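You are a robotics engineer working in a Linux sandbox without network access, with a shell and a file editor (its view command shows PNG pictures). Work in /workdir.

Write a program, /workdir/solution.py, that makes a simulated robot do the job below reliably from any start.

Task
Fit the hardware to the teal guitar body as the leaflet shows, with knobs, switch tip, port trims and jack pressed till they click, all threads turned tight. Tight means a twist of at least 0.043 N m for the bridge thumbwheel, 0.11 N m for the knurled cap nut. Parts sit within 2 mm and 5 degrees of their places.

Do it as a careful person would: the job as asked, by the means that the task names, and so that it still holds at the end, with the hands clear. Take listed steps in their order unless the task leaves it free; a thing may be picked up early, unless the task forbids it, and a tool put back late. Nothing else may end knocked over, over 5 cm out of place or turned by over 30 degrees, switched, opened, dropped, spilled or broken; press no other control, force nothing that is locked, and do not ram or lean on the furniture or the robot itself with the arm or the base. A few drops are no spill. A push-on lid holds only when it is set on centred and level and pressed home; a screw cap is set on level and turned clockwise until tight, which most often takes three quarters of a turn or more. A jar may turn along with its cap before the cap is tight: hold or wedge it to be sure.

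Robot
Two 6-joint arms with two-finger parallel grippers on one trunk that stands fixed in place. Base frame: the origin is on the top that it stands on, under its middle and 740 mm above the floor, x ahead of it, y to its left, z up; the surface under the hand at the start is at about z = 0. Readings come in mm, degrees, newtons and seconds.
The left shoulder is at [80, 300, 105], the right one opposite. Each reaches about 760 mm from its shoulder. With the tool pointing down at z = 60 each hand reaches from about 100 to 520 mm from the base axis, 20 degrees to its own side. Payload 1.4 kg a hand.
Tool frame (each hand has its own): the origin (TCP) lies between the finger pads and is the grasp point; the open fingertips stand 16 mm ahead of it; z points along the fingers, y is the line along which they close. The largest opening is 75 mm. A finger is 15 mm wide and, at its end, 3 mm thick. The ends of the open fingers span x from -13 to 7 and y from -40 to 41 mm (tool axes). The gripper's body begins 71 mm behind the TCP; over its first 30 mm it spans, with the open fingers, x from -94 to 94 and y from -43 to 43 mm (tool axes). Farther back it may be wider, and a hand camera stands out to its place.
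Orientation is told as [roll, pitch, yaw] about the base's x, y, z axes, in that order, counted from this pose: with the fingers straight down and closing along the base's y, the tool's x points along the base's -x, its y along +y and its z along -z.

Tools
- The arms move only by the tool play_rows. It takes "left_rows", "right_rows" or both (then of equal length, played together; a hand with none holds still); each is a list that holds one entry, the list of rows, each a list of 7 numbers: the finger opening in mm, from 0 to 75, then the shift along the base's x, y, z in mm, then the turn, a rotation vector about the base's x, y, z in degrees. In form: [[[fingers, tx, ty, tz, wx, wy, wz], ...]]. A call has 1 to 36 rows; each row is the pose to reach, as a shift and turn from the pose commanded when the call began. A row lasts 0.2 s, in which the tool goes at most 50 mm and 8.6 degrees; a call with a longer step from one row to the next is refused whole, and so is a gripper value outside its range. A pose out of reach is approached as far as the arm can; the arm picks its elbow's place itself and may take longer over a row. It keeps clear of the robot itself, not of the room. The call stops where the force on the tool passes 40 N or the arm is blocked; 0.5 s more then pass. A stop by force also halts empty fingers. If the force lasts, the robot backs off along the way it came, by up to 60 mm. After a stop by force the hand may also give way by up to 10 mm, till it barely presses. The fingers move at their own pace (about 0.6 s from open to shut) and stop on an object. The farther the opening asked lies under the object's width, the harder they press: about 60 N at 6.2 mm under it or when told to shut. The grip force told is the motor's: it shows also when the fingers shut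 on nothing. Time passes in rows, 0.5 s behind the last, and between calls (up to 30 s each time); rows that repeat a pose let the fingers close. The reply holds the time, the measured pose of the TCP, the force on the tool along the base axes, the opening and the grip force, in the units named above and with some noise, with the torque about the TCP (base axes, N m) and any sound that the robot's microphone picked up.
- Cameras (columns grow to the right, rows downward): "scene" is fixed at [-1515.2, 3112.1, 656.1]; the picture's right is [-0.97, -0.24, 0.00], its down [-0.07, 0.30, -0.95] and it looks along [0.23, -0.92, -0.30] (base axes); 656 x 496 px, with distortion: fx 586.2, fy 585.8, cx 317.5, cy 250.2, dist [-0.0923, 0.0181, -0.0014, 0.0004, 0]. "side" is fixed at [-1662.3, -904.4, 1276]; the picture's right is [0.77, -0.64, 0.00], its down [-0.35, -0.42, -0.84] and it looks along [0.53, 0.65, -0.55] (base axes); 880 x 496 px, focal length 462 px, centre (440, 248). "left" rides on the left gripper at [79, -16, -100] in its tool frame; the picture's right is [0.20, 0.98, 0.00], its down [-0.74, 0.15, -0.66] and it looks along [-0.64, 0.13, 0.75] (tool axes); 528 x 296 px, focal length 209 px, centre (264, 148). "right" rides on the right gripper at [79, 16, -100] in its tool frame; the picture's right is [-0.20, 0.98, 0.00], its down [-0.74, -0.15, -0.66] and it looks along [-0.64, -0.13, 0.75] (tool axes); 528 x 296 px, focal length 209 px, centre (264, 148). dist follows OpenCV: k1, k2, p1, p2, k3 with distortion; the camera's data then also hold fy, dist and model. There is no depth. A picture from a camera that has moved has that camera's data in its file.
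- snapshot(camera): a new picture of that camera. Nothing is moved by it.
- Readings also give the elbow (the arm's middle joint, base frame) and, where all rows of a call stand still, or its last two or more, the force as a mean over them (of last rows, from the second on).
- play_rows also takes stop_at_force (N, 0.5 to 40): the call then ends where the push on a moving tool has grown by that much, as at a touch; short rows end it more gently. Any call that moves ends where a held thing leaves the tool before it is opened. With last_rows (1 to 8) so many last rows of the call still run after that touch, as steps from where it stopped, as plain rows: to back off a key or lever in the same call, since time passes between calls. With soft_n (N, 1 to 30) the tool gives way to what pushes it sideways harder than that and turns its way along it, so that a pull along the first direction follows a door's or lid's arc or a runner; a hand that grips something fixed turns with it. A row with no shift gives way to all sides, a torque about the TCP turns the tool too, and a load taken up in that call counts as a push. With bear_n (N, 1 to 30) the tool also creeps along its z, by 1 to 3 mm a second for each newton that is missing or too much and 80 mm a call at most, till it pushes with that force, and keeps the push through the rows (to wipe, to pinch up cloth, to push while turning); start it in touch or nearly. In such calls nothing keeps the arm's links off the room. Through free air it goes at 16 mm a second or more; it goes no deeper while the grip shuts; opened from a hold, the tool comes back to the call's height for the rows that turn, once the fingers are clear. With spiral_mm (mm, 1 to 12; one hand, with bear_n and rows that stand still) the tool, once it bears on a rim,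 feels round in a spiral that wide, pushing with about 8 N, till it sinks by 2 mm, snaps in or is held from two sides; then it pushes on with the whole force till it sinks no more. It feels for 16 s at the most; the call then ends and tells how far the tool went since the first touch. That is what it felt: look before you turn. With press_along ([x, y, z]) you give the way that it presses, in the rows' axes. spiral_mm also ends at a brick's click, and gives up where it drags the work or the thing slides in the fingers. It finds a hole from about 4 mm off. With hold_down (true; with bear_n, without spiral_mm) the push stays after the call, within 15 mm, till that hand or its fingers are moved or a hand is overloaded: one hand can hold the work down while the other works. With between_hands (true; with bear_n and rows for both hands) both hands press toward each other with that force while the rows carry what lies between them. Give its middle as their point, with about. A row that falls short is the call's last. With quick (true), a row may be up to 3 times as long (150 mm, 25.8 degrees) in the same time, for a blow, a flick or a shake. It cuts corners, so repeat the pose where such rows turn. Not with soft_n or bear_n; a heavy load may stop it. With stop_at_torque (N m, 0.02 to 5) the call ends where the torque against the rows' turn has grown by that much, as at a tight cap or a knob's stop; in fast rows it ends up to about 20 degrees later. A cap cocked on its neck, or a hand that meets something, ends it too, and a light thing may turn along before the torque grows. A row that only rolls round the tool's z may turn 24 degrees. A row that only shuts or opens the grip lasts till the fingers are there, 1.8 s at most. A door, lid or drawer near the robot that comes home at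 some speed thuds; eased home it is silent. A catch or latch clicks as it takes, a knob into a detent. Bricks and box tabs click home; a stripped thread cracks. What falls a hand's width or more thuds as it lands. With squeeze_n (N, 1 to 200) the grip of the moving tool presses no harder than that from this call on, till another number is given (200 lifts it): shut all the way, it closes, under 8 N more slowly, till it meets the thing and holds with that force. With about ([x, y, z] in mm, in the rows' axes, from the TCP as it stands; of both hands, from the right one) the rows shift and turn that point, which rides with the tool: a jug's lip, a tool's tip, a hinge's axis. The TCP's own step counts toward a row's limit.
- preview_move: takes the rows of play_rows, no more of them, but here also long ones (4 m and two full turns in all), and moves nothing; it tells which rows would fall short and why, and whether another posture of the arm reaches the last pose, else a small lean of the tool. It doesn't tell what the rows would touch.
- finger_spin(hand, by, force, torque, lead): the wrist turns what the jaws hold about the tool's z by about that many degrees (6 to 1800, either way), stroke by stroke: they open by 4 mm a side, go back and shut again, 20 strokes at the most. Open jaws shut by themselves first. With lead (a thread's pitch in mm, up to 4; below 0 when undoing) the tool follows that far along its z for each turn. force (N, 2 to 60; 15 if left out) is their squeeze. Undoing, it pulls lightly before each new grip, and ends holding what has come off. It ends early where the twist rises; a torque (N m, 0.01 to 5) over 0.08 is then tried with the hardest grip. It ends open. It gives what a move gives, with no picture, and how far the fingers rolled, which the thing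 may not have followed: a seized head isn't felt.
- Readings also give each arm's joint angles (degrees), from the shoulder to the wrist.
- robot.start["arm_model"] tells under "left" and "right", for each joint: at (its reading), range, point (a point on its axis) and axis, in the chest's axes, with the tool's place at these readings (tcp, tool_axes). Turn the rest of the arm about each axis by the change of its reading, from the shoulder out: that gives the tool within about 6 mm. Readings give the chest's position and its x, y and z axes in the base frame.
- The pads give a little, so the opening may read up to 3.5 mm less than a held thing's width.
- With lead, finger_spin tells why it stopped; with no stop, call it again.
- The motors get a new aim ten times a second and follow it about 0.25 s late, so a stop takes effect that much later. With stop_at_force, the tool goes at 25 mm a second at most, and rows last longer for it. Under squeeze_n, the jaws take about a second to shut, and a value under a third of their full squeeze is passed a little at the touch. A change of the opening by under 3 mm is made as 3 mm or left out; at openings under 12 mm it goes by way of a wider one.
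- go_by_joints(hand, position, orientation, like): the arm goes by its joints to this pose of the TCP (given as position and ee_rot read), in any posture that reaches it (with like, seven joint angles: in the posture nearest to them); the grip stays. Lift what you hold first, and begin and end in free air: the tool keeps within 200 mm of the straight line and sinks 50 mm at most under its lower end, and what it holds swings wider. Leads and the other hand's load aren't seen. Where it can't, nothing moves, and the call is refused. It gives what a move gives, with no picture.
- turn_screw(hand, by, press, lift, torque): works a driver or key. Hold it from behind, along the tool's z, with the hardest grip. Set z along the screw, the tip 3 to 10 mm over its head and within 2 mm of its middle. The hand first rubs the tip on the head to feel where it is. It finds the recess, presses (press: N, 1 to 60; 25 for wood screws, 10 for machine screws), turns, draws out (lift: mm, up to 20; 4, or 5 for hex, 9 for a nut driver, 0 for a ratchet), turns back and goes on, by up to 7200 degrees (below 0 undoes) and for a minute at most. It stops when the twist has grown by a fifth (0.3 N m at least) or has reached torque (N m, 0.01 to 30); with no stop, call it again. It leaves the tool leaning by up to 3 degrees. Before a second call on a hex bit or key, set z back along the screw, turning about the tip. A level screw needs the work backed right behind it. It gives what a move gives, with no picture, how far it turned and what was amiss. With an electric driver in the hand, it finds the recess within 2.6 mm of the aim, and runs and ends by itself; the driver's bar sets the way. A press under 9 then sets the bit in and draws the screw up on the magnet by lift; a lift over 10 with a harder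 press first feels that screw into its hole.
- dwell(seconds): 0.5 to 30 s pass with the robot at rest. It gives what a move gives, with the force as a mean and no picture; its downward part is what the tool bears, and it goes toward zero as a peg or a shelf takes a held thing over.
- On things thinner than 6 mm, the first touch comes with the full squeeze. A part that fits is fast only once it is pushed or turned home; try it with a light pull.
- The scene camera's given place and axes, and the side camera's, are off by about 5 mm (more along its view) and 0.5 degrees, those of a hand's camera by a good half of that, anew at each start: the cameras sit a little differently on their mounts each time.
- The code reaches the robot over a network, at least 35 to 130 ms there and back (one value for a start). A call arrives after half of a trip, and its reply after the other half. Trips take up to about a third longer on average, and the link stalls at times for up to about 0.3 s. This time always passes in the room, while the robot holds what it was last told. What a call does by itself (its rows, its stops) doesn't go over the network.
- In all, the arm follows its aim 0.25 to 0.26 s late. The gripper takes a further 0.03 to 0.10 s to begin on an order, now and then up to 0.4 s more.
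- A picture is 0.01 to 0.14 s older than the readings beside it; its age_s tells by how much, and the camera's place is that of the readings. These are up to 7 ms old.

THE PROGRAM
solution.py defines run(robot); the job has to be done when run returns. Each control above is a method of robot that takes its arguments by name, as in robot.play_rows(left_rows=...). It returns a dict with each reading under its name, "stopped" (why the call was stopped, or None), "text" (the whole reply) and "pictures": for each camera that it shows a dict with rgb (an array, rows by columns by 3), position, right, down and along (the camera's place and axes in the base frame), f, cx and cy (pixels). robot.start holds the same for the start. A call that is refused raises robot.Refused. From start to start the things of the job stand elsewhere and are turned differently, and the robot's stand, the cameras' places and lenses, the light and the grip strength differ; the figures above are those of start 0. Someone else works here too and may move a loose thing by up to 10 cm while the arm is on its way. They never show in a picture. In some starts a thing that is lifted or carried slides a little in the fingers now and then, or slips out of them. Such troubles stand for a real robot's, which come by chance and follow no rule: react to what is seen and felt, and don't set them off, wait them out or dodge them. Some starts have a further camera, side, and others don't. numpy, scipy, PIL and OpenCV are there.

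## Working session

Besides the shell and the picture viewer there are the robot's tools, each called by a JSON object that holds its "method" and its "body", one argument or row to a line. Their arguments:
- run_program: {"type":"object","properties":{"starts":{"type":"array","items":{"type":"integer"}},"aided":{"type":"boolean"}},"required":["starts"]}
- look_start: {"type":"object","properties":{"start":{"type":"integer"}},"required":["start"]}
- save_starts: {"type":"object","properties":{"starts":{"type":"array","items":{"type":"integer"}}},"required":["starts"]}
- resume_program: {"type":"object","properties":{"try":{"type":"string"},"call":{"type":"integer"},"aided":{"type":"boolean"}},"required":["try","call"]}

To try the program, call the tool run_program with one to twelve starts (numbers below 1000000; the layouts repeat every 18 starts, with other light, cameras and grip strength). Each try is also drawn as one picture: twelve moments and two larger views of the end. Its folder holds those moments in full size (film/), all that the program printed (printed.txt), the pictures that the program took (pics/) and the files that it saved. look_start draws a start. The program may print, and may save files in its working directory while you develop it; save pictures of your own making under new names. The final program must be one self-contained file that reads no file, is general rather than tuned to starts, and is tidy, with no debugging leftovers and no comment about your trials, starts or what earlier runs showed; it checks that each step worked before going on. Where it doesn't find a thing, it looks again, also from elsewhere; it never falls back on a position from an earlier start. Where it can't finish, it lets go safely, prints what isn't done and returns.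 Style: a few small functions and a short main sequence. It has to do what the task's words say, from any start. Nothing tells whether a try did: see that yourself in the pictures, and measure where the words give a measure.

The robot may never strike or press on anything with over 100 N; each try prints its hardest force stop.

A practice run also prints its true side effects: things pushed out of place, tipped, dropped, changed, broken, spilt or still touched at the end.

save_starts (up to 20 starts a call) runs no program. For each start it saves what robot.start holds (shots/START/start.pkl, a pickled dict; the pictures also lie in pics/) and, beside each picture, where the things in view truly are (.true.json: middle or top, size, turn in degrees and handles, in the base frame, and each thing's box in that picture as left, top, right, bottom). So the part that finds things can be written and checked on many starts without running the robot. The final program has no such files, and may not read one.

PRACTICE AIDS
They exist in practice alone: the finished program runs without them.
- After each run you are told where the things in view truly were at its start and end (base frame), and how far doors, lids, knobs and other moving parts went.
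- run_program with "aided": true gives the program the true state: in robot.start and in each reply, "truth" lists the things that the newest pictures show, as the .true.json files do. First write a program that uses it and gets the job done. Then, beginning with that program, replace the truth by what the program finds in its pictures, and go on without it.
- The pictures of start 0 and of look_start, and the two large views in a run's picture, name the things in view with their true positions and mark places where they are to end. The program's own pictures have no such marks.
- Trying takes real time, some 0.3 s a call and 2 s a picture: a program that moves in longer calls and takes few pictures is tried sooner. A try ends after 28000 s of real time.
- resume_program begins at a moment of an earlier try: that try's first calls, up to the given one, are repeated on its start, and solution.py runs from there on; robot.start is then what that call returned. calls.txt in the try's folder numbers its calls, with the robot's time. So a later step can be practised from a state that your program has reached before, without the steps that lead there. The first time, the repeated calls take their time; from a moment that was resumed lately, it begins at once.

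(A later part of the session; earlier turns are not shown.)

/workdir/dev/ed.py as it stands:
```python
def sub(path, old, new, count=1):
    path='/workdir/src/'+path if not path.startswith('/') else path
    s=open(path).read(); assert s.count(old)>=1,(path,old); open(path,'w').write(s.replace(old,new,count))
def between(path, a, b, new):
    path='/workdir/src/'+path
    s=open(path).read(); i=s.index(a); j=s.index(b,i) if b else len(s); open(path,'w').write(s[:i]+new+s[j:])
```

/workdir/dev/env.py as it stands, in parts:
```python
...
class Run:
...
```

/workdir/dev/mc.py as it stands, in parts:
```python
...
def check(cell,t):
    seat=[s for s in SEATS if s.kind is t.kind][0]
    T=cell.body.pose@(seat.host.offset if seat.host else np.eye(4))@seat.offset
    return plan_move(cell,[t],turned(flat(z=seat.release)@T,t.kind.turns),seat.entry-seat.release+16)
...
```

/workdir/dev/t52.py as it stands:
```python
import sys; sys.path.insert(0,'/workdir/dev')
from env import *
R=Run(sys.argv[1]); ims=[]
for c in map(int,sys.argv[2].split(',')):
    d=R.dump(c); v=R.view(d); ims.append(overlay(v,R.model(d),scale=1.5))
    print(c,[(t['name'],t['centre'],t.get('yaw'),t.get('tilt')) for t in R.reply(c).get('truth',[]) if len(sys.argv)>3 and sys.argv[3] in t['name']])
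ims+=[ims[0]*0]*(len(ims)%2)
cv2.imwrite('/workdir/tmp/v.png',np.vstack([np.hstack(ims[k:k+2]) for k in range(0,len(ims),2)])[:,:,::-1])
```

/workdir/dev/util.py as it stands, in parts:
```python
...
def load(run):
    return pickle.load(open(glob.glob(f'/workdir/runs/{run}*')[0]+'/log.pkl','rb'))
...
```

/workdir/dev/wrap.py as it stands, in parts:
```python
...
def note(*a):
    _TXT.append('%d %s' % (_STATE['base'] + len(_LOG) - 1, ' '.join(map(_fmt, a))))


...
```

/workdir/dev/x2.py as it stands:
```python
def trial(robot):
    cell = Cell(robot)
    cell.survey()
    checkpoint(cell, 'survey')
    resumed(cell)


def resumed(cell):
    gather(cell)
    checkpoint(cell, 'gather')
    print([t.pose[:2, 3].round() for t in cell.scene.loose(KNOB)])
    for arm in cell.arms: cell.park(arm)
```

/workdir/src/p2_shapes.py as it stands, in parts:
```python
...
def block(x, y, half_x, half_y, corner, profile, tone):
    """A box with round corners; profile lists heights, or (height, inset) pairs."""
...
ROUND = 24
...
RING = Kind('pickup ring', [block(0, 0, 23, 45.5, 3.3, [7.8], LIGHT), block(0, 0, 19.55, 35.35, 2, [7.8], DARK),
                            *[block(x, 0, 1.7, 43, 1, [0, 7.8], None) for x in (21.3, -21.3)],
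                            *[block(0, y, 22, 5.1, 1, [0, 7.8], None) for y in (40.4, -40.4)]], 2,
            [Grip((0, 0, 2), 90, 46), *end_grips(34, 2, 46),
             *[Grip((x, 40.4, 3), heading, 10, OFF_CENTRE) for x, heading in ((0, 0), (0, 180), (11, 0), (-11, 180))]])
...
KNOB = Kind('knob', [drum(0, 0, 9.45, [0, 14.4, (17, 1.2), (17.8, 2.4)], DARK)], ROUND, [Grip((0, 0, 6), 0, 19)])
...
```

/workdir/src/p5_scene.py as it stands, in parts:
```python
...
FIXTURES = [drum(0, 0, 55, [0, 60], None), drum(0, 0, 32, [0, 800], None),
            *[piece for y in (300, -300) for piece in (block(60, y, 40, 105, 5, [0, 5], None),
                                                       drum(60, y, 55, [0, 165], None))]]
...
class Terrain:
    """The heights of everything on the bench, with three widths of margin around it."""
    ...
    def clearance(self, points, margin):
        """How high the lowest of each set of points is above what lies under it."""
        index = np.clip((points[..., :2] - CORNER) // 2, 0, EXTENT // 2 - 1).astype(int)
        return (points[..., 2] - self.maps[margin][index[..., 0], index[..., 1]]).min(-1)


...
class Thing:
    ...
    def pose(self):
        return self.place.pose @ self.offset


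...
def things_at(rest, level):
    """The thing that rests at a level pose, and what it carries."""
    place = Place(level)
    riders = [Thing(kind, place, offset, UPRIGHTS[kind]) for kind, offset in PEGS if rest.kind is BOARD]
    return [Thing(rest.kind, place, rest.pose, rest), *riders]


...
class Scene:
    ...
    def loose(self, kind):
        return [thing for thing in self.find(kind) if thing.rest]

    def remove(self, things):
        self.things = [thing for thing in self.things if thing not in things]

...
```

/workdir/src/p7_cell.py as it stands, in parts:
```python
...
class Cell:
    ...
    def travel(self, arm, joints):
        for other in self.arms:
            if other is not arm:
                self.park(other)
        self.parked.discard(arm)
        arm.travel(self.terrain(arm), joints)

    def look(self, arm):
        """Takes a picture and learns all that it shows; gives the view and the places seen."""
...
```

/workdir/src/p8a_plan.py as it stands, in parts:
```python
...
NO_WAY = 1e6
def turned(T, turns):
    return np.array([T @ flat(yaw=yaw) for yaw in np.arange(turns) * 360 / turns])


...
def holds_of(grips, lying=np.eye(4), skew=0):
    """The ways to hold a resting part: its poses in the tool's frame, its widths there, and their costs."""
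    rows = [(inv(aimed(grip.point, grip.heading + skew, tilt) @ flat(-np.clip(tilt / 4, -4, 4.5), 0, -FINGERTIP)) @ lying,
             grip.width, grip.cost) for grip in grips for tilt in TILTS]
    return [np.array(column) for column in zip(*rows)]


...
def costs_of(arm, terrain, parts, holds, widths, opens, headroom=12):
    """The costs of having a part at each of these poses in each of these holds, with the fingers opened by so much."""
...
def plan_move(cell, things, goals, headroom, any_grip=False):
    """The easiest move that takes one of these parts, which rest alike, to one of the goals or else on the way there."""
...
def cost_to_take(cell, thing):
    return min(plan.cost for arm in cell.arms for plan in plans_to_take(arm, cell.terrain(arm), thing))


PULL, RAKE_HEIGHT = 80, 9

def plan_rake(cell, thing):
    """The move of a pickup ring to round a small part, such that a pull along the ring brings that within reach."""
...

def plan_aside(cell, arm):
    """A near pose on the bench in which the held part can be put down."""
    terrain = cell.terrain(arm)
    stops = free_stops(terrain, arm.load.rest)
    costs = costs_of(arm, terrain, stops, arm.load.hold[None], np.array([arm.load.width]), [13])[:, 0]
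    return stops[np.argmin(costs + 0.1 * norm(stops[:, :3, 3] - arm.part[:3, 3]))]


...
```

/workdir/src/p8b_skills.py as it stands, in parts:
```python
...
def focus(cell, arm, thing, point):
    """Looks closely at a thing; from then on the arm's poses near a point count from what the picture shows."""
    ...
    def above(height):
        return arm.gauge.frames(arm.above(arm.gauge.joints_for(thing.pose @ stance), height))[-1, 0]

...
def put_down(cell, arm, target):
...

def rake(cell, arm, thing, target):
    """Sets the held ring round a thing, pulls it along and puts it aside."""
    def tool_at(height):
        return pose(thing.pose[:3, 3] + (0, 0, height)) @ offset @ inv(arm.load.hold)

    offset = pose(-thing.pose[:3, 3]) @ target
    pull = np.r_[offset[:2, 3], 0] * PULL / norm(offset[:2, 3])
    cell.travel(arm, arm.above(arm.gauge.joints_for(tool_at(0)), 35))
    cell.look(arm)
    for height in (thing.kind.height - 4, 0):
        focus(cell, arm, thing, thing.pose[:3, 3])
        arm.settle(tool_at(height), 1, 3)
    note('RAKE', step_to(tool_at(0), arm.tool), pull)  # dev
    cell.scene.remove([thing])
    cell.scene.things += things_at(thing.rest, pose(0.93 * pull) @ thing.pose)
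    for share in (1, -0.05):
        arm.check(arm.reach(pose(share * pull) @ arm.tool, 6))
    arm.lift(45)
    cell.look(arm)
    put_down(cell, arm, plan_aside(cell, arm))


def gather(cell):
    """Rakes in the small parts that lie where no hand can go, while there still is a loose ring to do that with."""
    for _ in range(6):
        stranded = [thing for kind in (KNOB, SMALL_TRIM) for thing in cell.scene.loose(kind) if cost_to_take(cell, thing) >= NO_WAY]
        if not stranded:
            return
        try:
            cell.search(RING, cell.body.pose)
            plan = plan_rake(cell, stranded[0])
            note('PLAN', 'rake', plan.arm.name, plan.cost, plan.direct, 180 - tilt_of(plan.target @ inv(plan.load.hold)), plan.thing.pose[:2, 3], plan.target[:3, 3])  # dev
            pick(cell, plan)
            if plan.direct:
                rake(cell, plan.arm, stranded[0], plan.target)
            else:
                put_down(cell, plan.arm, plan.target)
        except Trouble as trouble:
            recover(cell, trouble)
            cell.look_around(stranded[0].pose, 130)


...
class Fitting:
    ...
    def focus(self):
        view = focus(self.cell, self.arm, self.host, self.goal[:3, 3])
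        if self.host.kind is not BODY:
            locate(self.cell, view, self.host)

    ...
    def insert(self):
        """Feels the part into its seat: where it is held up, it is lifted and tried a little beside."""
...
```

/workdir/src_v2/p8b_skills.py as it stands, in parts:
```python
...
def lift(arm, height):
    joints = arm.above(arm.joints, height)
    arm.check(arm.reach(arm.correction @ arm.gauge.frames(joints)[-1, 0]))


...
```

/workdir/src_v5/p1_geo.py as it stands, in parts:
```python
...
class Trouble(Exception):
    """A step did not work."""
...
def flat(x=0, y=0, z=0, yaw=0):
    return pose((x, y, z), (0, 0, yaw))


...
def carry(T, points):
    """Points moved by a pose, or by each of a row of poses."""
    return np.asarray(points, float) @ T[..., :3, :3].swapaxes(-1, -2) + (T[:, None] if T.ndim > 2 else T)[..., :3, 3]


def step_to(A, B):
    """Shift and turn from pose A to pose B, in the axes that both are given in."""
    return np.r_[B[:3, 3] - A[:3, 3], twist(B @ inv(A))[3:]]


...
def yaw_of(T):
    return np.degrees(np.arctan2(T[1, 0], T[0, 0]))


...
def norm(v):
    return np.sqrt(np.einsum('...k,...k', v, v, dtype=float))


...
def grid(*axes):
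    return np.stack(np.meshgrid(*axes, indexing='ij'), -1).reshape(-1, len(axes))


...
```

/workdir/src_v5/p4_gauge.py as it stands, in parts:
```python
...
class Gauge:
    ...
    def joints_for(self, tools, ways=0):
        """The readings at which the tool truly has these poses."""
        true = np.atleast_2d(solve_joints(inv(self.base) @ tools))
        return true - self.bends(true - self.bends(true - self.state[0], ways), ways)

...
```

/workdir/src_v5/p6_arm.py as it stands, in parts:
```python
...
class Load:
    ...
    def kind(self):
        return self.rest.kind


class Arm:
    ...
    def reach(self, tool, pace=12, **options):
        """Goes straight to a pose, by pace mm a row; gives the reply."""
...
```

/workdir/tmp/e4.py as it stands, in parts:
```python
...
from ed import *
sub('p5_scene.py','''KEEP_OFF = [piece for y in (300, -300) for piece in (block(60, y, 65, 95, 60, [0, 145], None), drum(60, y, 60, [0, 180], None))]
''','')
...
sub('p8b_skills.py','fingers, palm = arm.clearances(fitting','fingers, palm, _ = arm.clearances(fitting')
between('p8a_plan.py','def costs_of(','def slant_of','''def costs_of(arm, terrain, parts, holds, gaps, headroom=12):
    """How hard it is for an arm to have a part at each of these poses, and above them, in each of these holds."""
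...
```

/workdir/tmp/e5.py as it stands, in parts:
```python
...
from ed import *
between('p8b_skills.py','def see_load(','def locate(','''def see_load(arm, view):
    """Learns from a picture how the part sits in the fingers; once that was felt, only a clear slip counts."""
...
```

```bash
cd /workdir; grep -E " (T|PLAN|TEXT|gripped|PRINT) " runs/023_start54/log.txt | cut -c1-330; python3 dev/t52.py 023_start54 99 >/dev/null 2>&1; ls runs/023_start54/pics runs/023_start54/film
```

```text
86 PLAN left 169.5 True 10.0
97 gripped 17.2 18 [1.00 0.30 0.40]
103 T 0.00 [[144.1 57.5 2.58] [101.0 149.9 2.70]] [-2.00 1.10 0.60] ((tailpiece (118.0 103.0 8.00) -154.0 0))
105 T 0.14 [[140.4 64.1 2.76] [96.9 156.4 2.93]] [1.40 -1.90 -1.00] ((tailpiece (115.0 109.0 8.00) -154.0 0))
107 T 0.29 [[135.9 69.5 2.49] [93.1 162.1 2.46]] [0.90 -1.20 -0.90] ((tailpiece (110.0 115.0 8.00) -154.0 0))
109 T 0.43 [[133.8 75.2 2.81] [90.4 167.5 3.12]] [0.90 -1.50 -0.30] ((tailpiece (108.0 120.0 9.00) -154.0 0) (lack knob (50.0 173.0 9.00) -135.0 0))
111 T 0.57 [[130.6 82.3 2.84] [87.3 174.7 2.93]] [1.10 -2.50 -1.00] ((tailpiece (105.0 128.0 9.00) -154.0 0) (lack knob (50.0 173.0 9.00) -135.0 0))
113 T 0.71 [[127.6 87.1 3.47] [84.5 179.6 3.18]] [1.10 -0.90 -2.70] ((tailpiece (102.0 133.0 9.00) -154.0 0) (lack knob (50.0 173.0 9.00) -135.0 0))
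115 T 0.86 [[123.6 93.4 3.20] [80.7 185.9 3.06]] [1.00 -0.50 -1.10] ((tailpiece (98.0 139.0 8.00) -154.0 0) (lack knob (50.0 173.0 9.00) -135.0 0))
117 T 1.00 [[121.8 99.4 2.59] [78.9 192.0 2.97]] [-0.20 -0.90 0.80] ((tailpiece (96.0 144.0 8.00) -155.0 0) (lack knob (50.0 173.0 9.00) -135.0 0))
runs/023_start54/film:
00_0s.png
01_12s.png
02_30s.png
03_45s.png
04_67s.png
05_81s.png
06_104s.png
07_120s.png
08_144s.png
09_165s.png
10_195s.png
11_215s.png

runs/023_start54/pics:
110_right.json
110_right.png
115_left.json
115_left.png
117_left.json
117_left.png
126_left.json
126_left.png
129_left.json
129_left.png
132_left.json
132_left.png
134_left.json
134_left.png
136_left.json
136_left.png
138_left.json
138_left.png
140_left.json
140_left.png
142_left.json
142_left.png
144_left.json
144_left.png
```

```bash
cd /workdir; cat > dev/t61.py <<'E'
import sys; sys.path.insert(0,'/workdir/dev')
from env import *
for run in ('022_start36','022_start54','022_start72'):
    R=Run(run); print(run)
    for i,(n,k,r) in enumerate(R.log):
        if i<86: continue
        ts=[t for t in r.get('truth') or [] if 'ring' in t['name'] and t['centre'][1]>0]
        if n=='snapshot' and ts and ts[0]['centre'][2]>8:
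            c=k['camera']; rr=[x[2] for x in R.log[:i] if x[0]=='play_rows'][-1]
            print(i,c,rr[c+'_position'],rr[c+'_ee_rot'],rr[c+'_ft_force'],rr[c+'_finger_gap'],{a:b for a,b in ts[0].items() if a in('centre','yaw','tilt','size')})
E
python3 dev/t61.py | cut -c1-260
```

```text
022_start36
100 right [57.9, 121.1, 75.4] [3.6, 3.4, 14.9] [1.0, 1.0, 5.4] 9.0 {'centre': [55.0, 158.0, 55.0], 'size': [46.0, 91.0, 8.0], 'yaw': -163.0, 'tilt': 5}
101 right [57.9, 121.1, 75.4] [3.6, 3.4, 14.9] [1.0, 1.0, 5.4] 9.0 {'centre': [55.0, 158.0, 55.0], 'size': [46.0, 91.0, 8.0], 'yaw': -163.0, 'tilt': 5}
106 right [76.1, 70.1, 68.2] [-0.5, 9.6, -15.3] [0.7, 1.7, 0.2] 8.8 {'centre': [89.0, 107.0, 49.0], 'size': [46.0, 91.0, 8.0], 'yaw': 167.0, 'tilt': 11}
132 left [16.9, 132.7, 65.3] [-0.4, -0.6, -50.7] [1.7, -5.2, 1.3] 8.6 {'centre': [41.0, 143.0, 46.0], 'size': [46.0, 91.0, 8.0], 'yaw': 129.0, 'tilt': 3}
133 left [16.9, 132.7, 65.3] [-0.4, -0.6, -50.7] [1.7, -5.2, 1.3] 8.6 {'centre': [41.0, 143.0, 46.0], 'size': [46.0, 91.0, 8.0], 'yaw': 129.0, 'tilt': 3}
138 left [84.4, 111.8, 67.8] [5.2, 9.1, -11.2] [-0.5, 1.7, -0.6] 8.6 {'centre': [87.0, 142.0, 48.0], 'size': [46.0, 91.0, 8.0], 'yaw': 169.0, 'tilt': 15}
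158 left [18.6, 128.9, 66.0] [-1.2, -0.5, -46.7] [1.3, -5.9, 1.6] 8.8 {'centre': [41.0, 142.0, 46.0], 'size': [46.0, 91.0, 8.0], 'yaw': 133.0, 'tilt': 4}
159 left [18.6, 128.9, 66.0] [-1.2, -0.5, -46.7] [1.3, -5.9, 1.6] 8.8 {'centre': [41.0, 142.0, 46.0], 'size': [46.0, 91.0, 8.0], 'yaw': 133.0, 'tilt': 4}
164 left [77.7, 101.2, 68.2] [3.6, 8.0, -11.6] [-1.2, 0.0, 0.9] 9.0 {'centre': [80.0, 131.0, 39.0], 'size': [46.0, 91.0, 8.0], 'yaw': 167.0, 'tilt': 13}
185 left [19.6, 128.9, 65.2] [-0.7, -0.4, -46.4] [2.1, -4.2, 2.1] 8.8 {'centre': [42.0, 142.0, 47.0], 'size': [46.0, 91.0, 8.0], 'yaw': 133.0, 'tilt': 4}
186 left [19.6, 128.9, 65.2] [-0.7, -0.4, -46.4] [2.1, -4.2, 2.1] 8.8 {'centre': [42.0, 142.0, 47.0], 'size': [46.0, 91.0, 8.0], 'yaw': 133.0, 'tilt': 4}
191 left [77.1, 102.2, 67.6] [3.4, 9.0, -11.6] [-0.9, 1.2, 0.8] 8.6 {'centre': [80.0, 133.0, 44.0], 'size': [46.0, 91.0, 8.0], 'yaw': 167.0, 'tilt': 8}
220 left [23.5, 128.2, 66.4] [-1.0, -0.4, -45.4] [3.1, -4.2, 2.9] 8.6 {'centre': [46.0, 142.0, 46.0], 'size': [46.0, 91.0, 8.0], 'yaw': 134.0, 'tilt': 4}
221 left [23.5, 128.2, 66.4] [-1.0, -0.4, -45.4] [3.1, -4.2, 2.9] 8.6 {'centre': [46.0, 142.0, 46.0], 'size': [46.0, 91.0, 8.0], 'yaw': 134.0, 'tilt': 4}
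022_start54
98 right [61.0, 116.8, 75.4] [3.5, 3.1, 15.1] [1.8, -0.6, 5.1] 9.0 {'centre': [58.0, 154.0, 55.0], 'size': [46.0, 91.0, 8.0], 'yaw': -163.0, 'tilt': 5}
99 right [61.0, 116.8, 75.4] [3.5, 3.1, 15.1] [1.8, -0.6, 5.1] 9.0 {'centre': [58.0, 154.0, 55.0], 'size': [46.0, 91.0, 8.0], 'yaw': -163.0, 'tilt': 5}
105 right [204.8, 19.7, 135.0] [-13.5, -6.5, 69.2] [0.3, 1.3, 0.1] 12.1 {'centre': [60.0, 131.0, 14.0], 'size': [46.0, 91.0, 8.0], 'yaw': -146.0, 'tilt': 13}
107 right [153.5, -16.8, 181.8] [-3.7, -19.3, 69.2] [0.5, 3.4, 2.3] 12.1 {'centre': [60.0, 131.0, 14.0], 'size': [46.0, 91.0, 8.0], 'yaw': -146.0, 'tilt': 13}
109 right [203.0, 105.5, 175.0] [-13.1, -28.6, 87.9] [1.2, 3.2, 2.5] 12.1 {'centre': [60.0, 131.0, 14.0], 'size': [46.0, 91.0, 8.0], 'yaw': -146.0, 'tilt': 13}
111 right [174.3, 10.2, 158.2] [16.2, -22.4, 84.4] [0.4, 1.8, 0.7] 12.1 {'centre': [60.0, 131.0, 14.0], 'size': [46.0, 91.0, 8.0], 'yaw': -146.0, 'tilt': 13}
113 right [526.4, -438.2, 72.1] [3.7, -13.9, -40.2] [0.7, 0.0, 0.6] 23.0 {'centre': [60.0, 131.0, 14.0], 'size': [46.0, 91.0, 8.0], 'yaw': -146.0, 'tilt': 13}
116 right [247.9, 39.2, 135.9] [13.5, -20.1, 90.7] [0.6, -0.8, 0.3] 12.1 {'centre': [60.0, 131.0, 14.0], 'size': [46.0, 91.0, 8.0], 'yaw': -146.0, 'tilt': 13}
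118 right [254.4, 126.1, 180.8] [-8.8, -30.6, 123.7] [-1.9, -3.0, -2.2] 12.1 {'centre': [60.0, 131.0, 14.0], 'size': [46.0, 91.0, 8.0], 'yaw': -146.0, 'tilt': 13}
120 right [178.9, 19.3, 166.5] [-17.6, -32.8, 143.7] [0.6, 1.0, 0.8] 12.1 {'centre': [60.0, 131.0, 14.0], 'size': [46.0, 91.0, 8.0], 'yaw': -146.0, 'tilt': 13}
122 right [176.7, 36.3, 187.1] [15.0, -17.6, 56.3] [2.2, 2.9, 1.2] 12.1 {'centre': [60.0, 131.0, 14.0], 'size': [46.0, 91.0, 8.0], 'yaw': -146.0, 'tilt': 13}
127 left [182.4, 102.4, 174.1] [-22.5, 33.3, 35.5] [-0.3, -0.8, 0.0] 12.1 {'centre': [60.0, 131.0, 14.0], 'size': [46.0, 91.0, 8.0], 'yaw': -146.0, 'tilt': 13}
129 left [231.9, 77.1, 139.9] [-5.8, 37.7, 32.7] [-2.1, 1.1, 0.3] 12.1 {'centre': [60.0, 131.0, 14.0], 'size': [46.0, 91.0, 8.0], 'yaw': -146.0, 'tilt': 13}
131 left [216.3, -93.7, 171.6] [-18.9, -23.1, -46.6] [0.1, -0.4, 1.0] 12.1 {'centre': [60.0, 131.0, 14.0], 'size': [46.0, 91.0, 8.0], 'yaw': -146.0, 'tilt': 13}
133 left [314.2, -72.8, 151.1] [-19.9, -24.0, -27.7] [-1.4, 0.3, 0.2] 12.1 {'centre': [60.0, 131.0, 14.0], 'size': [46.0, 91.0, 8.0], 'yaw': -146.0, 'tilt': 13}
138 right [286.9, -185.5, 126.2] [3.7, -11.4, 72.6] [-0.5, -0.5, -0.4] 12.1 {'centre': [60.0, 131.0, 14.0], 'size': [46.0, 91.0, 8.0], 'yaw': -146.0, 'tilt': 13}
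140 right [309.2, -207.9, 165.5] [-7.1, -7.2, 76.0] [-0.3, -0.3, -0.4] 12.1 {'centre': [60.0, 131.0, 14.0], 'size': [46.0, 91.0, 8.0], 'yaw': -146.0, 'tilt': 13}
142 right [305.8, -250.8, 122.4] [-12.6, 25.8, 103.1] [2.0, 1.4, 1.2] 12.1 {'centre': [60.0, 131.0, 14.0], 'size': [46.0, 91.0, 8.0], 'yaw': -146.0, 'tilt': 13}
144 right [289.4, -27.4, 151.1] [-15.4, -10.1, 102.6] [-0.3, -0.1, 0.2] 12.1 {'centre': [60.0, 131.0, 14.0], 'size': [46.0, 91.0, 8.0], 'yaw': -146.0, 'tilt': 13}
146 right [275.5, -144.1, 144.0] [-2.6, -7.4, 121.4] [1.7, 3.1, 1.7] 12.1 {'centre': [60.0, 131.0, 14.0], 'size': [46.0, 91.0, 8.0], 'yaw': -146.0, 'tilt': 13}
148 right [350.9, 71.7, 133.4] [7.7, -27.5, 85.9] [0.6, 0.2, 0.8] 12.1 {'centre': [60.0, 131.0, 14.0], 'size': [46.0, 91.0, 8.0], 'yaw': -146.0, 'tilt': 13}
150 right [345.5, -175.5, 124.8] [4.6, -1.7, -25.3] [0.1, -0.1, -0.8] 12.1 {'centre': [60.0, 131.0, 14.0], 'size': [46.0, 91.0, 8.0], 'yaw': -146.0, 'tilt': 13}
152 right [498.2, -184.3, 137.7] [15.3, -24.6, -24.5] [1.6, -0.1, 1.8] 12.1 {'centre': [60.0, 131.0, 14.0], 'size': [46.0, 91.0, 8.0], 'yaw': -146.0, 'tilt': 13}
154 right [626.2, -415.7, 70.7] [7.3, -32.1, -42.8] [1.7, -0.4, 1.3] 23.0 {'centre': [60.0, 131.0, 14.0], 'size': [46.0, 91.0, 8.0], 'yaw': -146.0, 'tilt': 13}
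156 right [622.4, -414.8, 33.5] [3.9, -28.0, -41.5] [0.1, -0.6, 1.1] 23.0 {'centre': [60.0, 131.0, 14.0], 'size': [46.0, 91.0, 8.0], 'yaw': -146.0, 'tilt': 13}
164 right [56.2, 114.0, 76.0] [-2.7, -31.7, -169.4] [0.0, -2.2, 3.2] 8.6 {'centre': [60.0, 131.0, 14.0], 'size': [46.0, 91.0, 8.0], 'yaw': -146.0, 'tilt': 13}
165 right [56.2, 114.0, 76.0] [-2.7, -31.7, -169.4] [0.0, -2.2, 3.2] 8.6 {'centre': [60.0, 131.0, 14.0], 'size': [46.0, 91.0, 8.0], 'yaw': -146.0, 'tilt': 13}
022_start72
102 right [55.7, 114.3, 76.1] [3.3, 3.5, 10.5] [1.2, -2.7, 3.2] 8.7 {'centre': [57.0, 153.0, 55.0], 'size': [46.0, 91.0, 8.0], 'yaw': -167.0, 'tilt': 6}
103 right [55.7, 114.3, 76.1] [3.3, 3.5, 10.5] [1.2, -2.7, 3.2] 8.7 {'centre': [57.0, 153.0, 55.0], 'size': [46.0, 91.0, 8.0], 'yaw': -167.0, 'tilt': 6}
107 right [205.4, 18.3, 133.5] [-13.5, -6.4, 69.3] [0.3, -0.1, -0.1] 12.0 {'centre': [68.0, 123.0, 13.0], 'size': [46.0, 91.0, 8.0], 'yaw': -169.0, 'tilt': 11}
109 right [154.2, -17.4, 180.5] [-3.7, -19.3, 69.1] [0.9, 2.5, 3.5] 12.0 {'centre': [68.0, 123.0, 13.0], 'size': [46.0, 91.0, 8.0], 'yaw': -169.0, 'tilt': 11}
111 right [205.0, 103.0, 175.3] [-13.0, -28.7, 88.1] [-0.4, -2.3, -1.1] 12.0 {'centre': [68.0, 123.0, 13.0], 'size': [46.0, 91.0, 8.0], 'yaw': -169.0, 'tilt': 11}
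113 right [174.8, 8.8, 158.1] [16.0, -22.0, 84.3] [2.1, 3.2, 1.7] 12.0 {'centre': [68.0, 123.0, 13.0], 'size': [46.0, 91.0, 8.0], 'yaw': -169.0, 'tilt': 11}
115 right [523.6, -437.4, 70.2] [3.9, -14.3, -39.9] [-2.8, 1.4, -0.6] 23.0 {'centre': [68.0, 123.0, 13.0], 'size': [46.0, 91.0, 8.0], 'yaw': -169.0, 'tilt': 11}
117 right [525.2, -438.8, 35.7] [3.5, -14.2, -40.3] [1.3, 0.5, 1.2] 23.0 {'centre': [68.0, 123.0, 13.0], 'size': [46.0, 91.0, 8.0], 'yaw': -169.0, 'tilt': 11}
124 right [70.4, 124.7, 76.7] [5.2, -11.7, 26.2] [0.8, -2.6, 4.2] 8.6 {'centre': [68.0, 123.0, 13.0], 'size': [46.0, 91.0, 8.0], 'yaw': -169.0, 'tilt': 11}
125 right [70.4, 124.7, 76.7] [5.2, -11.7, 26.2] [0.8, -2.6, 4.2] 8.6 {'centre': [68.0, 123.0, 13.0], 'size': [46.0, 91.0, 8.0], 'yaw': -169.0, 'tilt': 11}
```

View /workdir/runs/023_start54/film.png

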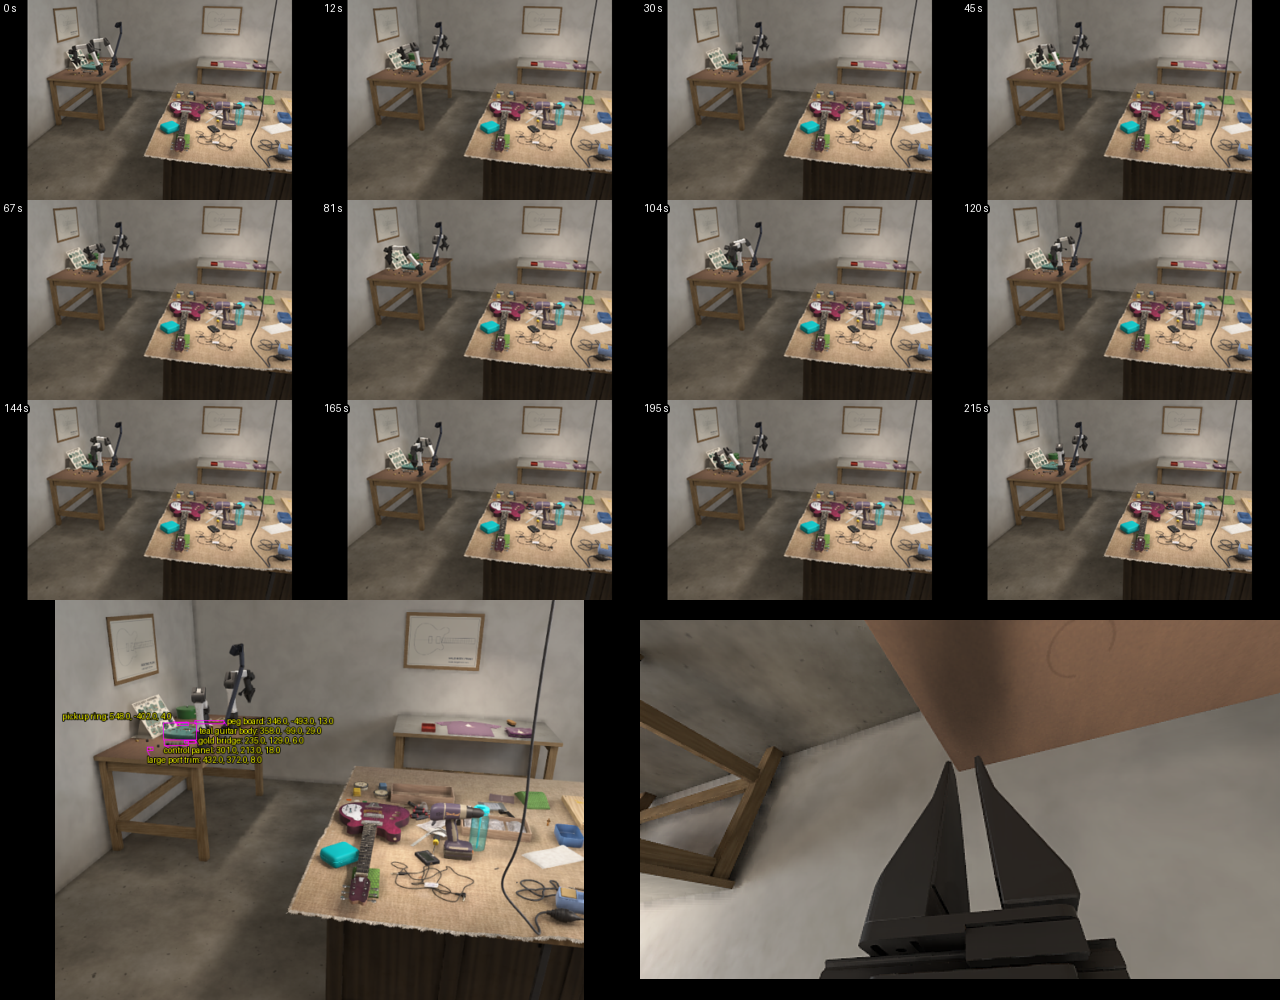

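```bash
cd /workdir; cat > tmp/e1.py <<'E'
import sys; sys.path.insert(0,'/workdir/dev')
from ed import *
between('p8a_plan.py','PULL, RAKE_HEIGHT = 80, 9','def plan_aside(','''SWEEP, RUN_UP = 80, 22   # how far a held ring sweeps sideways, and how far it first slides in lengthwise


def plan_sweep(cell, thing):
    """The move of a pickup ring to beside a small part, from where its long side can sweep that within reach."""
    terrain, radius, goals = cell.scene.terrain(), thing.kind.radius, []
    for side in (1, -1):
        lane = grid(np.arange(-50 - radius, SWEEP + radius, 5), side * np.arange(12, -80 - RUN_UP, -5), [0])
        goals += [turned(way @ flat(-27 - radius, -33 * side, 3), 2) for way in turned(thing.pose, ROUND)
                  if terrain.clearance(carry(way, lane[norm(lane) > radius + 6]), Terrain.NARROW) > -1
                  and cost_to_take(cell, *things_at(thing.rest, way @ flat(SWEEP - 4))) < 150]
    plan = goals and plan_move(cell, cell.scene.loose(RING), np.concatenate(goals), 25, any_grip=True)
    if not plan or plan.cost >= NO_WAY:
        raise Trouble(f'a {thing.kind.name} is out of reach')
    return plan


''')
between('p8b_skills.py','def rake(cell','def gather(','''def sweep_out(cell, arm, thing, target):
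    """Slides the held ring in beside a thing, sweeps that along with it and puts the ring aside."""
    def tool_at(along, back):
        return pose(thing.pose[:3, 3] + along * push - back * slide_in) @ offset @ inv(arm.load.hold)

    offset, signs = pose(-thing.pose[:3, 3]) @ target, np.sign(carry(inv(target), thing.pose[:3, 3]))
    push, slide_in = SWEEP * signs[0] * target[:3, 0], RUN_UP * signs[1] * target[:3, 1]
    cell.travel(arm, arm.above(arm.gauge.joints_for(tool_at(0, 1)), 30))
    cell.look(arm)
    for height in (10, 0):
        focus(cell, arm, thing, thing.pose[:3, 3])
        arm.check(arm.reach(flat(z=height) @ tool_at(0, 1)))
    note('SWEEP', step_to(tool_at(0, 1), arm.tool), push)  # dev
    cell.scene.remove([thing])
    cell.scene.things += things_at(thing.rest, pose(0.95 * push) @ thing.pose)
    for along, back in ((0, 0), (1, 0), (0.93, 1)):
        arm.check(arm.reach(tool_at(along, back), 6))
    arm.lift(45)
    cell.look(arm)
    put_down(cell, arm, plan_aside(cell, arm))


''')
sub('p8b_skills.py','"""Rakes in the small parts','"""Sweeps out the small parts')
sub('p8b_skills.py','plan = plan_rake(cell','plan = plan_sweep(cell')
sub('p8b_skills.py','                rake(cell, plan.arm','                sweep_out(cell, plan.arm')
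sub('p5_scene.py','block(60, y, 40, 105, 5, [0, 5], None)','block(60, y, 40, 105, 5, [0, 58], None)')
E
python3 tmp/e1.py; cat > dev/t62.py <<'E'
import sys; sys.path.insert(0,'/workdir/dev')
from env import *
for run,ck in (('022_start54',86),('022_start36',88),('022_start72',90)):
    cell=Run(run).cell(ck); thing=[t for t in cell.scene.loose(KNOB) if t.pose[0,3]<80][0]
    t=time.time(); p=plan_sweep(cell,thing); print(thing.pose[:2,3],p.arm.name,p.cost,p.direct,p.target[:3,3],yaw_of(p.target),(p.target@inv(p.load.hold))[:3,3],p.load.width,time.time()-t)
E
python3 dev/t62.py
```

```text
[ 54.07 173.42] right 120.00016109099624 True [ 91.78 141.87   3.  ] -177.75985858703427 [ 93.36 101.5   22.  ] 10 3.5893328189849854
[ 47.88 177.08] right 120.00015494444739 True [ 85.56 145.5    3.03] -177.81509644431625 [ 87.1  105.13  22.03] 10 3.8107588291168213
[ 53.56 174.57] right 120.00006815592248 True [ 88.7  140.18   3.02] 177.77333958368396 [87.13 99.81 22.02] 10 3.044776439666748
```

```bash
cd /workdir; cat > dev/t63.py <<'E'
import sys; sys.path.insert(0,'/workdir/dev')
from env import *
for run,ck in (('022_start54',86),('022_start36',88)):
    cell=Run(run).cell(ck); thing=[t for t in cell.scene.loose(KNOB) if t.pose[0,3]<80][0]
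    terrain, radius = cell.scene.terrain(), thing.kind.radius
    holds,widths,extras=holds_of(RING.grips)
    for side in (1,-1):
        lane = grid(np.arange(-50 - radius, SWEEP + radius, 5), side * np.arange(12, -80 - RUN_UP, -5), [0])
        for way in turned(thing.pose,ROUND):
            c=terrain.clearance(carry(way, lane[norm(lane) > radius + 6]), Terrain.NARROW)
            if c>-1:
                g=turned(way @ flat(-27 - radius, -33 * side, 3), 2); end=way@flat(SWEEP-4)
                cs=[costs_of(a,cell.terrain(a),g,holds,widths,(4,9),25).min(0).reshape(len(RING.grips),-1).min(1).round() for a in cell.arms]
                print(side,round(yaw_of(way)),end[:2,3].round(),round(cost_to_take(cell,*things_at(thing.rest,end))),np.minimum(cs,9999).astype(int).tolist())
E
python3 dev/t63.py
```

```text
1 2 [130. 176.] 34 [[9999, 9999, 9999, 0, 0, 0, 0], [9999, 9999, 9999, 39, 5, 48, 5]]
-1 -178 [-22. 170.] 8 [[168, 20, 9999, 0, 0, 0, 0], [84, 9999, 14, 9, 0, 11, 0]]
1 2 [124. 180.] 69 [[9999, 9999, 9999, 0, 0, 0, 0], [9999, 9999, 9999, 34, 5, 43, 5]]
-1 -178 [-28. 174.] 9 [[9999, 33, 9999, 0, 0, 0, 0], [103, 9999, 30, 8, 0, 15, 0]]
```

```bash
cd /workdir; cat > tmp/e1.py <<'E'
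import sys; sys.path.insert(0,'/workdir/dev')
from ed import *
sub('p8a_plan.py','''                  if terrain.clearance(carry(way, lane[norm(lane) > radius + 6]), Terrain.NARROW) > -1
''','''                  if carry(way, (SWEEP, 0, 0))[0] > 60
                  and terrain.clearance(carry(way, lane[norm(lane) > radius + 6]), Terrain.NARROW) > -1
''')
E
python3 tmp/e1.py; python3 dev/t62.py; python3 build.py dev dev/x2.py 022_start54:86
```

```text
[ 54.07 173.42] right 157.85545516074683 True [ 18.93 139.02   3.  ] -177.75985858703427 [20.83 98.66 22.19] 10 3.5491387844085693
[ 47.88 177.08] right 156.917980179156 True [ 12.71 142.72   3.03] -177.81509644431625 [ 14.57 102.36  22.22] 10 3.703425884246826
[ 53.56 174.57] right 158.4076932858878 True [ 15.85 143.01   3.02] 177.77333958368396 [ 14.6  102.63  22.21] 10 2.8761701583862305
2287 lines 225591 bytes
```

{"method": "resume_program", "body": {
  "try": "022_start54",
  "call": 86,
  "aided": true
}}

```text
start 54: the program ran to its end; ended at 317 s after 67 calls; force stops 0; side effects: none; picture: runs/024_start54/film.png
truly, at the start (base frame, mm): open black pickup middle [153.0, -444.0, 12.0], turned 109.0 degrees; covered silver pickup middle [405.0, -410.0, 12.0], turned 73.0 degrees; pickup ring middle [280.0, -615.0, 4.0], turned 174.0 degrees; pickup ring middle [548.0, -402.0, 4.0], turned -38.0 degrees; gold bridge middle [235.0, 129.0, 6.0], turned -91.0 degrees; silver tailpiece middle [409.0, 131.0, 6.0], turned -75.0 degrees; control panel middle [301.0, 213.0, 18.0], turned 19.0 degrees; black knob middle [402.0, 300.0, 9.0], turned -96.0 degrees; knurled cap nut middle [326.0, -493.0, 27.0], turned -88.0 degrees; knurled cap nut middle [366.0, -492.0, 27.0], turned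 -88.0 degrees; amber switch tip middle [406.0, -491.0, 29.0], turned -88.0 degrees; jack socket middle [270.0, -361.0, 10.0], turned -105.0 degrees; large port trim middle [432.0, 372.0, 8.0], turned 90.0 degrees; peg board middle [346.0, -493.0, 13.0], turned -88.0 degrees; teal guitar body middle [358.0, -99.0, 29.0], turned -90.0 degrees; hardware leaflet middle [644.0, -100.0, 133.0], turned -90.0 degrees
truly, at the end (base frame, mm): open black pickup middle [153.0, -444.0, 12.0], turned 109.0 degrees; covered silver pickup middle [405.0, -410.0, 12.0], turned 73.0 degrees; pickup ring middle [70.0, 113.0, 4.0], turned 179.0 degrees; pickup ring middle [548.0, -402.0, 4.0], turned -38.0 degrees; gold bridge middle [170.0, 242.0, 6.0], turned -67.0 degrees; silver tailpiece middle [381.0, 265.0, 6.0], turned -99.0 degrees; control panel middle [286.0, 283.0, 18.0], turned 11.0 degrees; black knob middle [402.0, 300.0, 9.0], turned -96.0 degrees; black knob middle [228.0, 298.0, 9.0], turned -124.0 degrees; jack socket middle [270.0, -361.0, 10.0], turned -105.0 degrees; large port trim middle [432.0, 372.0, 8.0], turned 90.0 degrees; peg board middle [346.0, -492.0, 13.0], turned -88.0 degrees
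Mishap: a move was refused: row 1 steps farther than a row can; nothing moved.
Mishap: a knob is out of reach.
Mishap: a knob is out of reach.
Mishap: a knob is out of reach.
Mishap: a knob is out of reach.
Mishap: a knob is out of reach.
[array([562., 182.]), array([234., 298.]), array([ 54., 173.]), array([409., 299.])]
```

```bash
cd /workdir; grep -vE " (sight|cand|unmatched|fingers|push) " runs/024_start54/log.txt | cut -c1-200 | head -70; cat runs/024_start54/printed.txt | tail
```

```text
86 PLAN rake right 157.9 True 10.0 [279.8 -614.9] [18.9 139.0 3.00]
88 look right [-53.0 42.7 59.0 77.2 -4.71 43.1] [1.12 0.17] 3
90 focus 0.98 441 [-0.53 0.13 0.14 0.00 -0.00 -0.11]
91 at grasp [0.54 0.15 -0.33 -0.18 -0.11 -0.24]
92 gripped 9.00 10 [0.80 -0.50 1.90]
94 PRINT Mishap: a move was refused: row 1 steps farther than a row can; nothing moved.
97 look right [74.5 19.8 97.4 61.3 14.4 -91.3] [0.92 0.15] 1
97 load False 0.96 413 [-0.29 0.12 0.00 0.41 0.12 -0.29]
103 put down [81.8 110.8 6.90] 4.50 [-1.20 -1.80 9.20]
108 look right [73.5 -1.09 92.3 69.5 -5.54 -4.96] [0.61 0.14] 3
110 look right [74.2 16.0 78.0 55.3 -6.19 12.7] [0.55 0.14] 3
112 look right [63.1 -4.37 103.1 55.7 27.5 69.1] [0.49 0.14] 2
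117 look left [-22.9 -17.1 122.4 70.6 -39.2 66.1] [0.65 0.13] 3
117 PRINT Mishap: a knob is out of reach.
119 look left [-25.9 13.5 101.1 81.9 -34.7 55.6] [0.54 0.13] 3
121 look left [-21.4 -11.3 116.9 62.3 -40.1 82.2] [0.53 0.13] 3
123 look left [4.84 -30.8 135.7 63.2 -27.6 72.3] [0.66 0.13] 6
123 PRINT Mishap: a knob is out of reach.
125 look left [-43.3 -13.8 104.1 80.5 -20.4 60.0] [0.62 0.12] 5
127 look left [-43.4 14.1 84.9 83.4 -36.0 60.5] [0.50 0.13] 5
129 look left [3.80 -7.84 115.6 79.6 -15.1 71.5] [0.63 0.13] 4
129 PRINT Mishap: a knob is out of reach.
131 look left [-12.9 -5.67 100.7 79.2 -35.9 65.7] [0.53 0.13] 4
133 look left [-14.0 -5.55 113.1 66.9 -27.7 72.3] [0.48 0.13] 6
135 look left [-53.3 33.0 69.3 80.3 -26.1 83.9] [0.49 0.13] 3
137 look left [62.5 -18.5 124.8 75.0 -34.6 65.0] [0.85 0.16] 3
137 PRINT Mishap: a knob is out of reach.
139 look left [17.6 -3.65 118.8 68.2 -33.9 68.4] [0.72 0.14] 7
142 look left [-61.3 -20.6 119.4 70.0 -10.2 -60.6] [0.56 0.12] 3
144 look left [-42.4 -3.90 101.4 78.8 0.38 -85.6] [0.61 0.12] 3
144 PRINT Mishap: a knob is out of reach.
146 look left [-65.5 -0.90 107.0 71.1 15.2 -75.6] [0.52 0.12] 3
148 look left [-52.2 -23.6 115.5 68.1 -5.36 -91.3] [0.54 0.12] 3
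151 look left [-14.4 -8.05 111.8 81.7 12.2 91.8] [0.56 0.12] 3
151 CHECKPOINT gather real 213 cpu 27
151 PRINT ([562.0 182.0] [234.0 298.0] [54.0 173.0] [409.0 299.0])
152 END real 218 cpu 27
Mishap: a move was refused: row 1 steps farther than a row can; nothing moved.
Mishap: a knob is out of reach.
Mishap: a knob is out of reach.
Mishap: a knob is out of reach.
Mishap: a knob is out of reach.
Mishap: a knob is out of reach.
[array([562., 182.]), array([234., 298.]), array([ 54., 173.]), array([409., 299.])]
```

```bash
cd /workdir; cat > dev/t64.py <<'E'
import sys; sys.path.insert(0,'/workdir/dev')
from env import *
R=Run(sys.argv[1])
for c in range(int(sys.argv[2]),int(sys.argv[3])+1):
    n,k,r=R.log[c-R.base]
    if n=='play_rows':
        h='left' if 'left_rows' in k else 'right'; rows=np.array(k[h+'_rows'][0])
        print(c,h,len(rows),rows[0].round(1),rows[-1].round(1),'->',r[h+'_position'],r[h+'_ee_rot'],r[h+'_joint angles'],r[h+'_ft_force'],r['stopped'],r['time'])
    else: print(c,n,[(t['name'],t['centre']) for t in r.get('truth') or [] if any(w in t['name'] for w in sys.argv[4:])])
E
python3 dev/t64.py 024_start54 91 112 bridge tail panel | cut -c1-330; sed -n 1,200p runs/024_start54/calls.txt | sed -n 92,100p | cut -c1-300
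```

```text
91 right 4 [23.  -0.   0.3 -3.5  0.1  0.  -0.2] [ 23.   -0.1   0.9 -10.5   0.3   0.   -0.6] -> [273.9, -661.2, 22.8] [0.4, 7.6, -9.0] [-53.2, 49.7, 0.0, 58.7, 77.4, 95.0, -43.9] [0.0, 1.4, 0.9] None 186.9
92 right 1 [0. 0. 0. 0. 0. 0. 0.] [0. 0. 0. 0. 0. 0. 0.] -> [273.9, -660.9, 22.4] [0.4, 7.6, -9.0] [-53.2, 49.7, 0.0, 58.8, 77.3, 95.0, -43.9] [0.8, -0.5, 1.9] None 187.9
93 right 5 [ 0.   1.  -1.3 10.9 -1.2 -0.9 -0. ] [ 0.   4.1 -5.2 43.5 -5.  -3.7 -0. ] -> [278.4, -666.1, 65.4] [-3.8, 3.2, -9.7] [-53.2, 43.6, 0.0, 58.7, 77.3, 95.0, -43.6] [-4.1, 4.6, 0.6] None 189.5
94 right 17 [ 0.  14.  11.4 -0.4  0.1 -0.4  0.2] [  0.  145.6 477.6  -5.8   7.8  -3.2   4.7] -> [432.4, -204.4, 56.5] [-0.2, -1.6, -5.3] [12.7, 34.4, 0.0, 75.0, 69.2, 90.7, 18.0] [5.0, -4.4, 0.3] None 193.7
95 right 36 [  0.  -11.6   8.1   1.2   0.1   0.4   0.2] [   0.  -405.1  283.5   42.8    3.3   15.5    5.6] -> [18.9, 94.4, 101.8] [7.0, 16.4, 1.3] [82.7, 22.8, 0.0, 87.1, 65.4, 72.8, 83.2] [-1.3, -3.2, -0.7] None 201.7
96 right 12 [ 0.   9.2  0.6  6.4  1.4 -3.  -0.5] [  0.   55.7 -23.6 -31.8  -5.9  -1.  -16.3] -> [75.6, 71.2, 71.0] [1.3, 14.4, -16.4] [74.6, 19.8, 0.0, 97.3, 61.3, 75.7, 91.3] [1.0, -0.2, 0.9] None 205.0
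97 snapshot [('gold bridge', [170.0, 242.0, 6.0]), ('silver tailpiece', [381.0, 265.0, 6.0]), ('control panel', [286.0, 283.0, 18.0])]
98 right 5 [ 0.  -0.5 -0.1 -9.2  0.   0.  -0.1] [  0.   -1.9  -0.4 -36.8   0.2   0.   -0.6] -> [66.7, 72.3, 49.1] [2.2, 17.8, -16.3] [74.6, 20.4, 0.0, 103.0, 54.0, 72.3, 91.6] [2.4, -5.0, 22.2] None 207.3
99 right 2 [ 0.  -0.1  0.  -3.3 -0.   0.   0. ] [ 0.  -0.1  0.  -3.3 -0.   0.   0. ] -> [63.0, 72.2, 39.0] [1.7, 18.2, -15.9] [74.9, 21.5, 0.0, 104.0, 52.3, 71.8, 91.4] [-1.9, -1.6, 6.1] None 208.3
100 right 2 [ 0.  -0.   0.  -2.2 -0.   0.  -0. ] [ 0.  -0.   0.  -2.2 -0.   0.  -0. ] -> [62.9, 72.2, 38.2] [1.7, 18.4, -15.8] [74.9, 21.7, 0.0, 104.1, 52.2, 71.7, 91.3] [-2.3, -1.6, 9.1] None 209.4
101 right 2 [ 0.  -0.   0.  -1.5 -0.   0.  -0. ] [ 0.  -0.   0.  -1.5 -0.   0.  -0. ] -> [62.6, 72.2, 38.0] [1.7, 18.5, -15.8] [74.9, 21.7, 0.0, 104.1, 52.2, 71.5, 91.3] [-1.8, 0.0, 10.5] None 210.4
102 right 2 [ 0.  -0.   0.  -1.5 -0.   0.  -0. ] [ 0.  -0.   0.  -1.5 -0.   0.  -0. ] -> [62.4, 72.5, 37.6] [1.7, 18.9, -15.7] [74.8, 21.8, 0.0, 104.2, 52.0, 71.1, 91.1] [-0.7, -1.6, 11.4] None 211.4
103 right 2 [ 0.   0.   0.1  1.8  0.  -0.   0. ] [ 0.   0.   0.1  1.8  0.  -0.   0. ] -> [61.9, 72.7, 37.8] [1.7, 19.0, -15.7] [74.8, 21.8, 0.0, 104.2, 52.0, 71.1, 91.1] [-1.2, -1.8, 9.2] None 212.5
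104 right 1 [19.  0.  0.  0.  0.  0.  0.] [19.  0.  0.  0.  0.  0.  0.] -> [62.9, 71.4, 36.1] [1.2, 18.4, -16.2] [74.9, 21.9, 0.0, 104.2, 52.3, 71.7, 91.6] [-3.2, -3.0, 9.4] None 213.3
105 right 6 [19.   0.2 -0.  10.   0.  -0.   0. ] [19.   0.8 -0.2 50.   0.  -0.   0. ] -> [72.0, 71.0, 76.7] [1.2, 15.4, -16.8] [74.7, 19.2, 0.0, 97.1, 62.0, 74.7, 91.9] [0.1, -0.4, -0.8] None 215.1
106 right 13 [12.  12.   7.1 11.4  1.8 -1.1 -1.9] [ 12.  143.7 -43.8 200.8  22.4 -40.9  19.9] -> [216.1, 27.5, 277.8] [28.5, -23.1, 1.7] [60.3, 0.1, 0.0, 75.2, 68.8, 92.6, 51.7] [1.8, 2.6, 4.1] None 218.6
107 right 12 [ 12.    2.4 -11.9   6.9  -2.2  -4.6   4.6] [ 12.  -61.1 -44.  -95.6 -27.4 -14.9  53.5] -> [156.4, -17.0, 182.6] [-3.8, -19.6, 68.3] [73.5, -1.1, 0.0, 92.3, 69.6, 95.5, 5.0] [1.0, 1.0, 1.9] None 221.6
108 snapshot [('gold bridge', [170.0, 242.0, 6.0]), ('silver tailpiece', [381.0, 265.0, 6.0]), ('control panel', [286.0, 283.0, 18.0])]
109 right 7 [12.   6.7 16.7 -0.2  1.  -1.3  2.3] [ 12.   47.7 121.7  -7.3   7.1 -10.5  16. ] -> [202.8, 102.3, 174.5] [-13.3, -28.5, 88.5] [74.1, 16.1, 0.0, 78.0, 55.4, 96.2, -12.7] [-0.4, -3.0, -1.9] None 224.2
110 snapshot [('gold bridge', [170.0, 242.0, 6.0]), ('silver tailpiece', [381.0, 265.0, 6.0]), ('control panel', [286.0, 283.0, 18.0])]
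111 right 11 [12.  -0.1 -6.3 -0.4 -0.6  0.2  3.3] [ 12.  -25.8 -82.6  -7.3   5.8  -1.5  53. ] -> [178.1, 22.3, 166.9] [-17.7, -32.9, 143.9] [63.1, -4.4, 0.0, 103.1, 55.7, 62.5, -69.1] [0.8, 1.4, 1.8] None 227.7
112 snapshot [('gold bridge', [170.0, 242.0, 6.0]), ('silver tailpiece', [381.0, 265.0, 6.0]), ('control panel', [286.0, 283.0, 18.0])]
92 187.9 s play_rows
93 189.5 s play_rows
94 193.7 s play_rows
95 201.7 s play_rows
96 205.0 s play_rows
97 205.1 s snapshot
98 207.3 s play_rows
99 208.3 s play_rows
100 209.4 s play_rows
```

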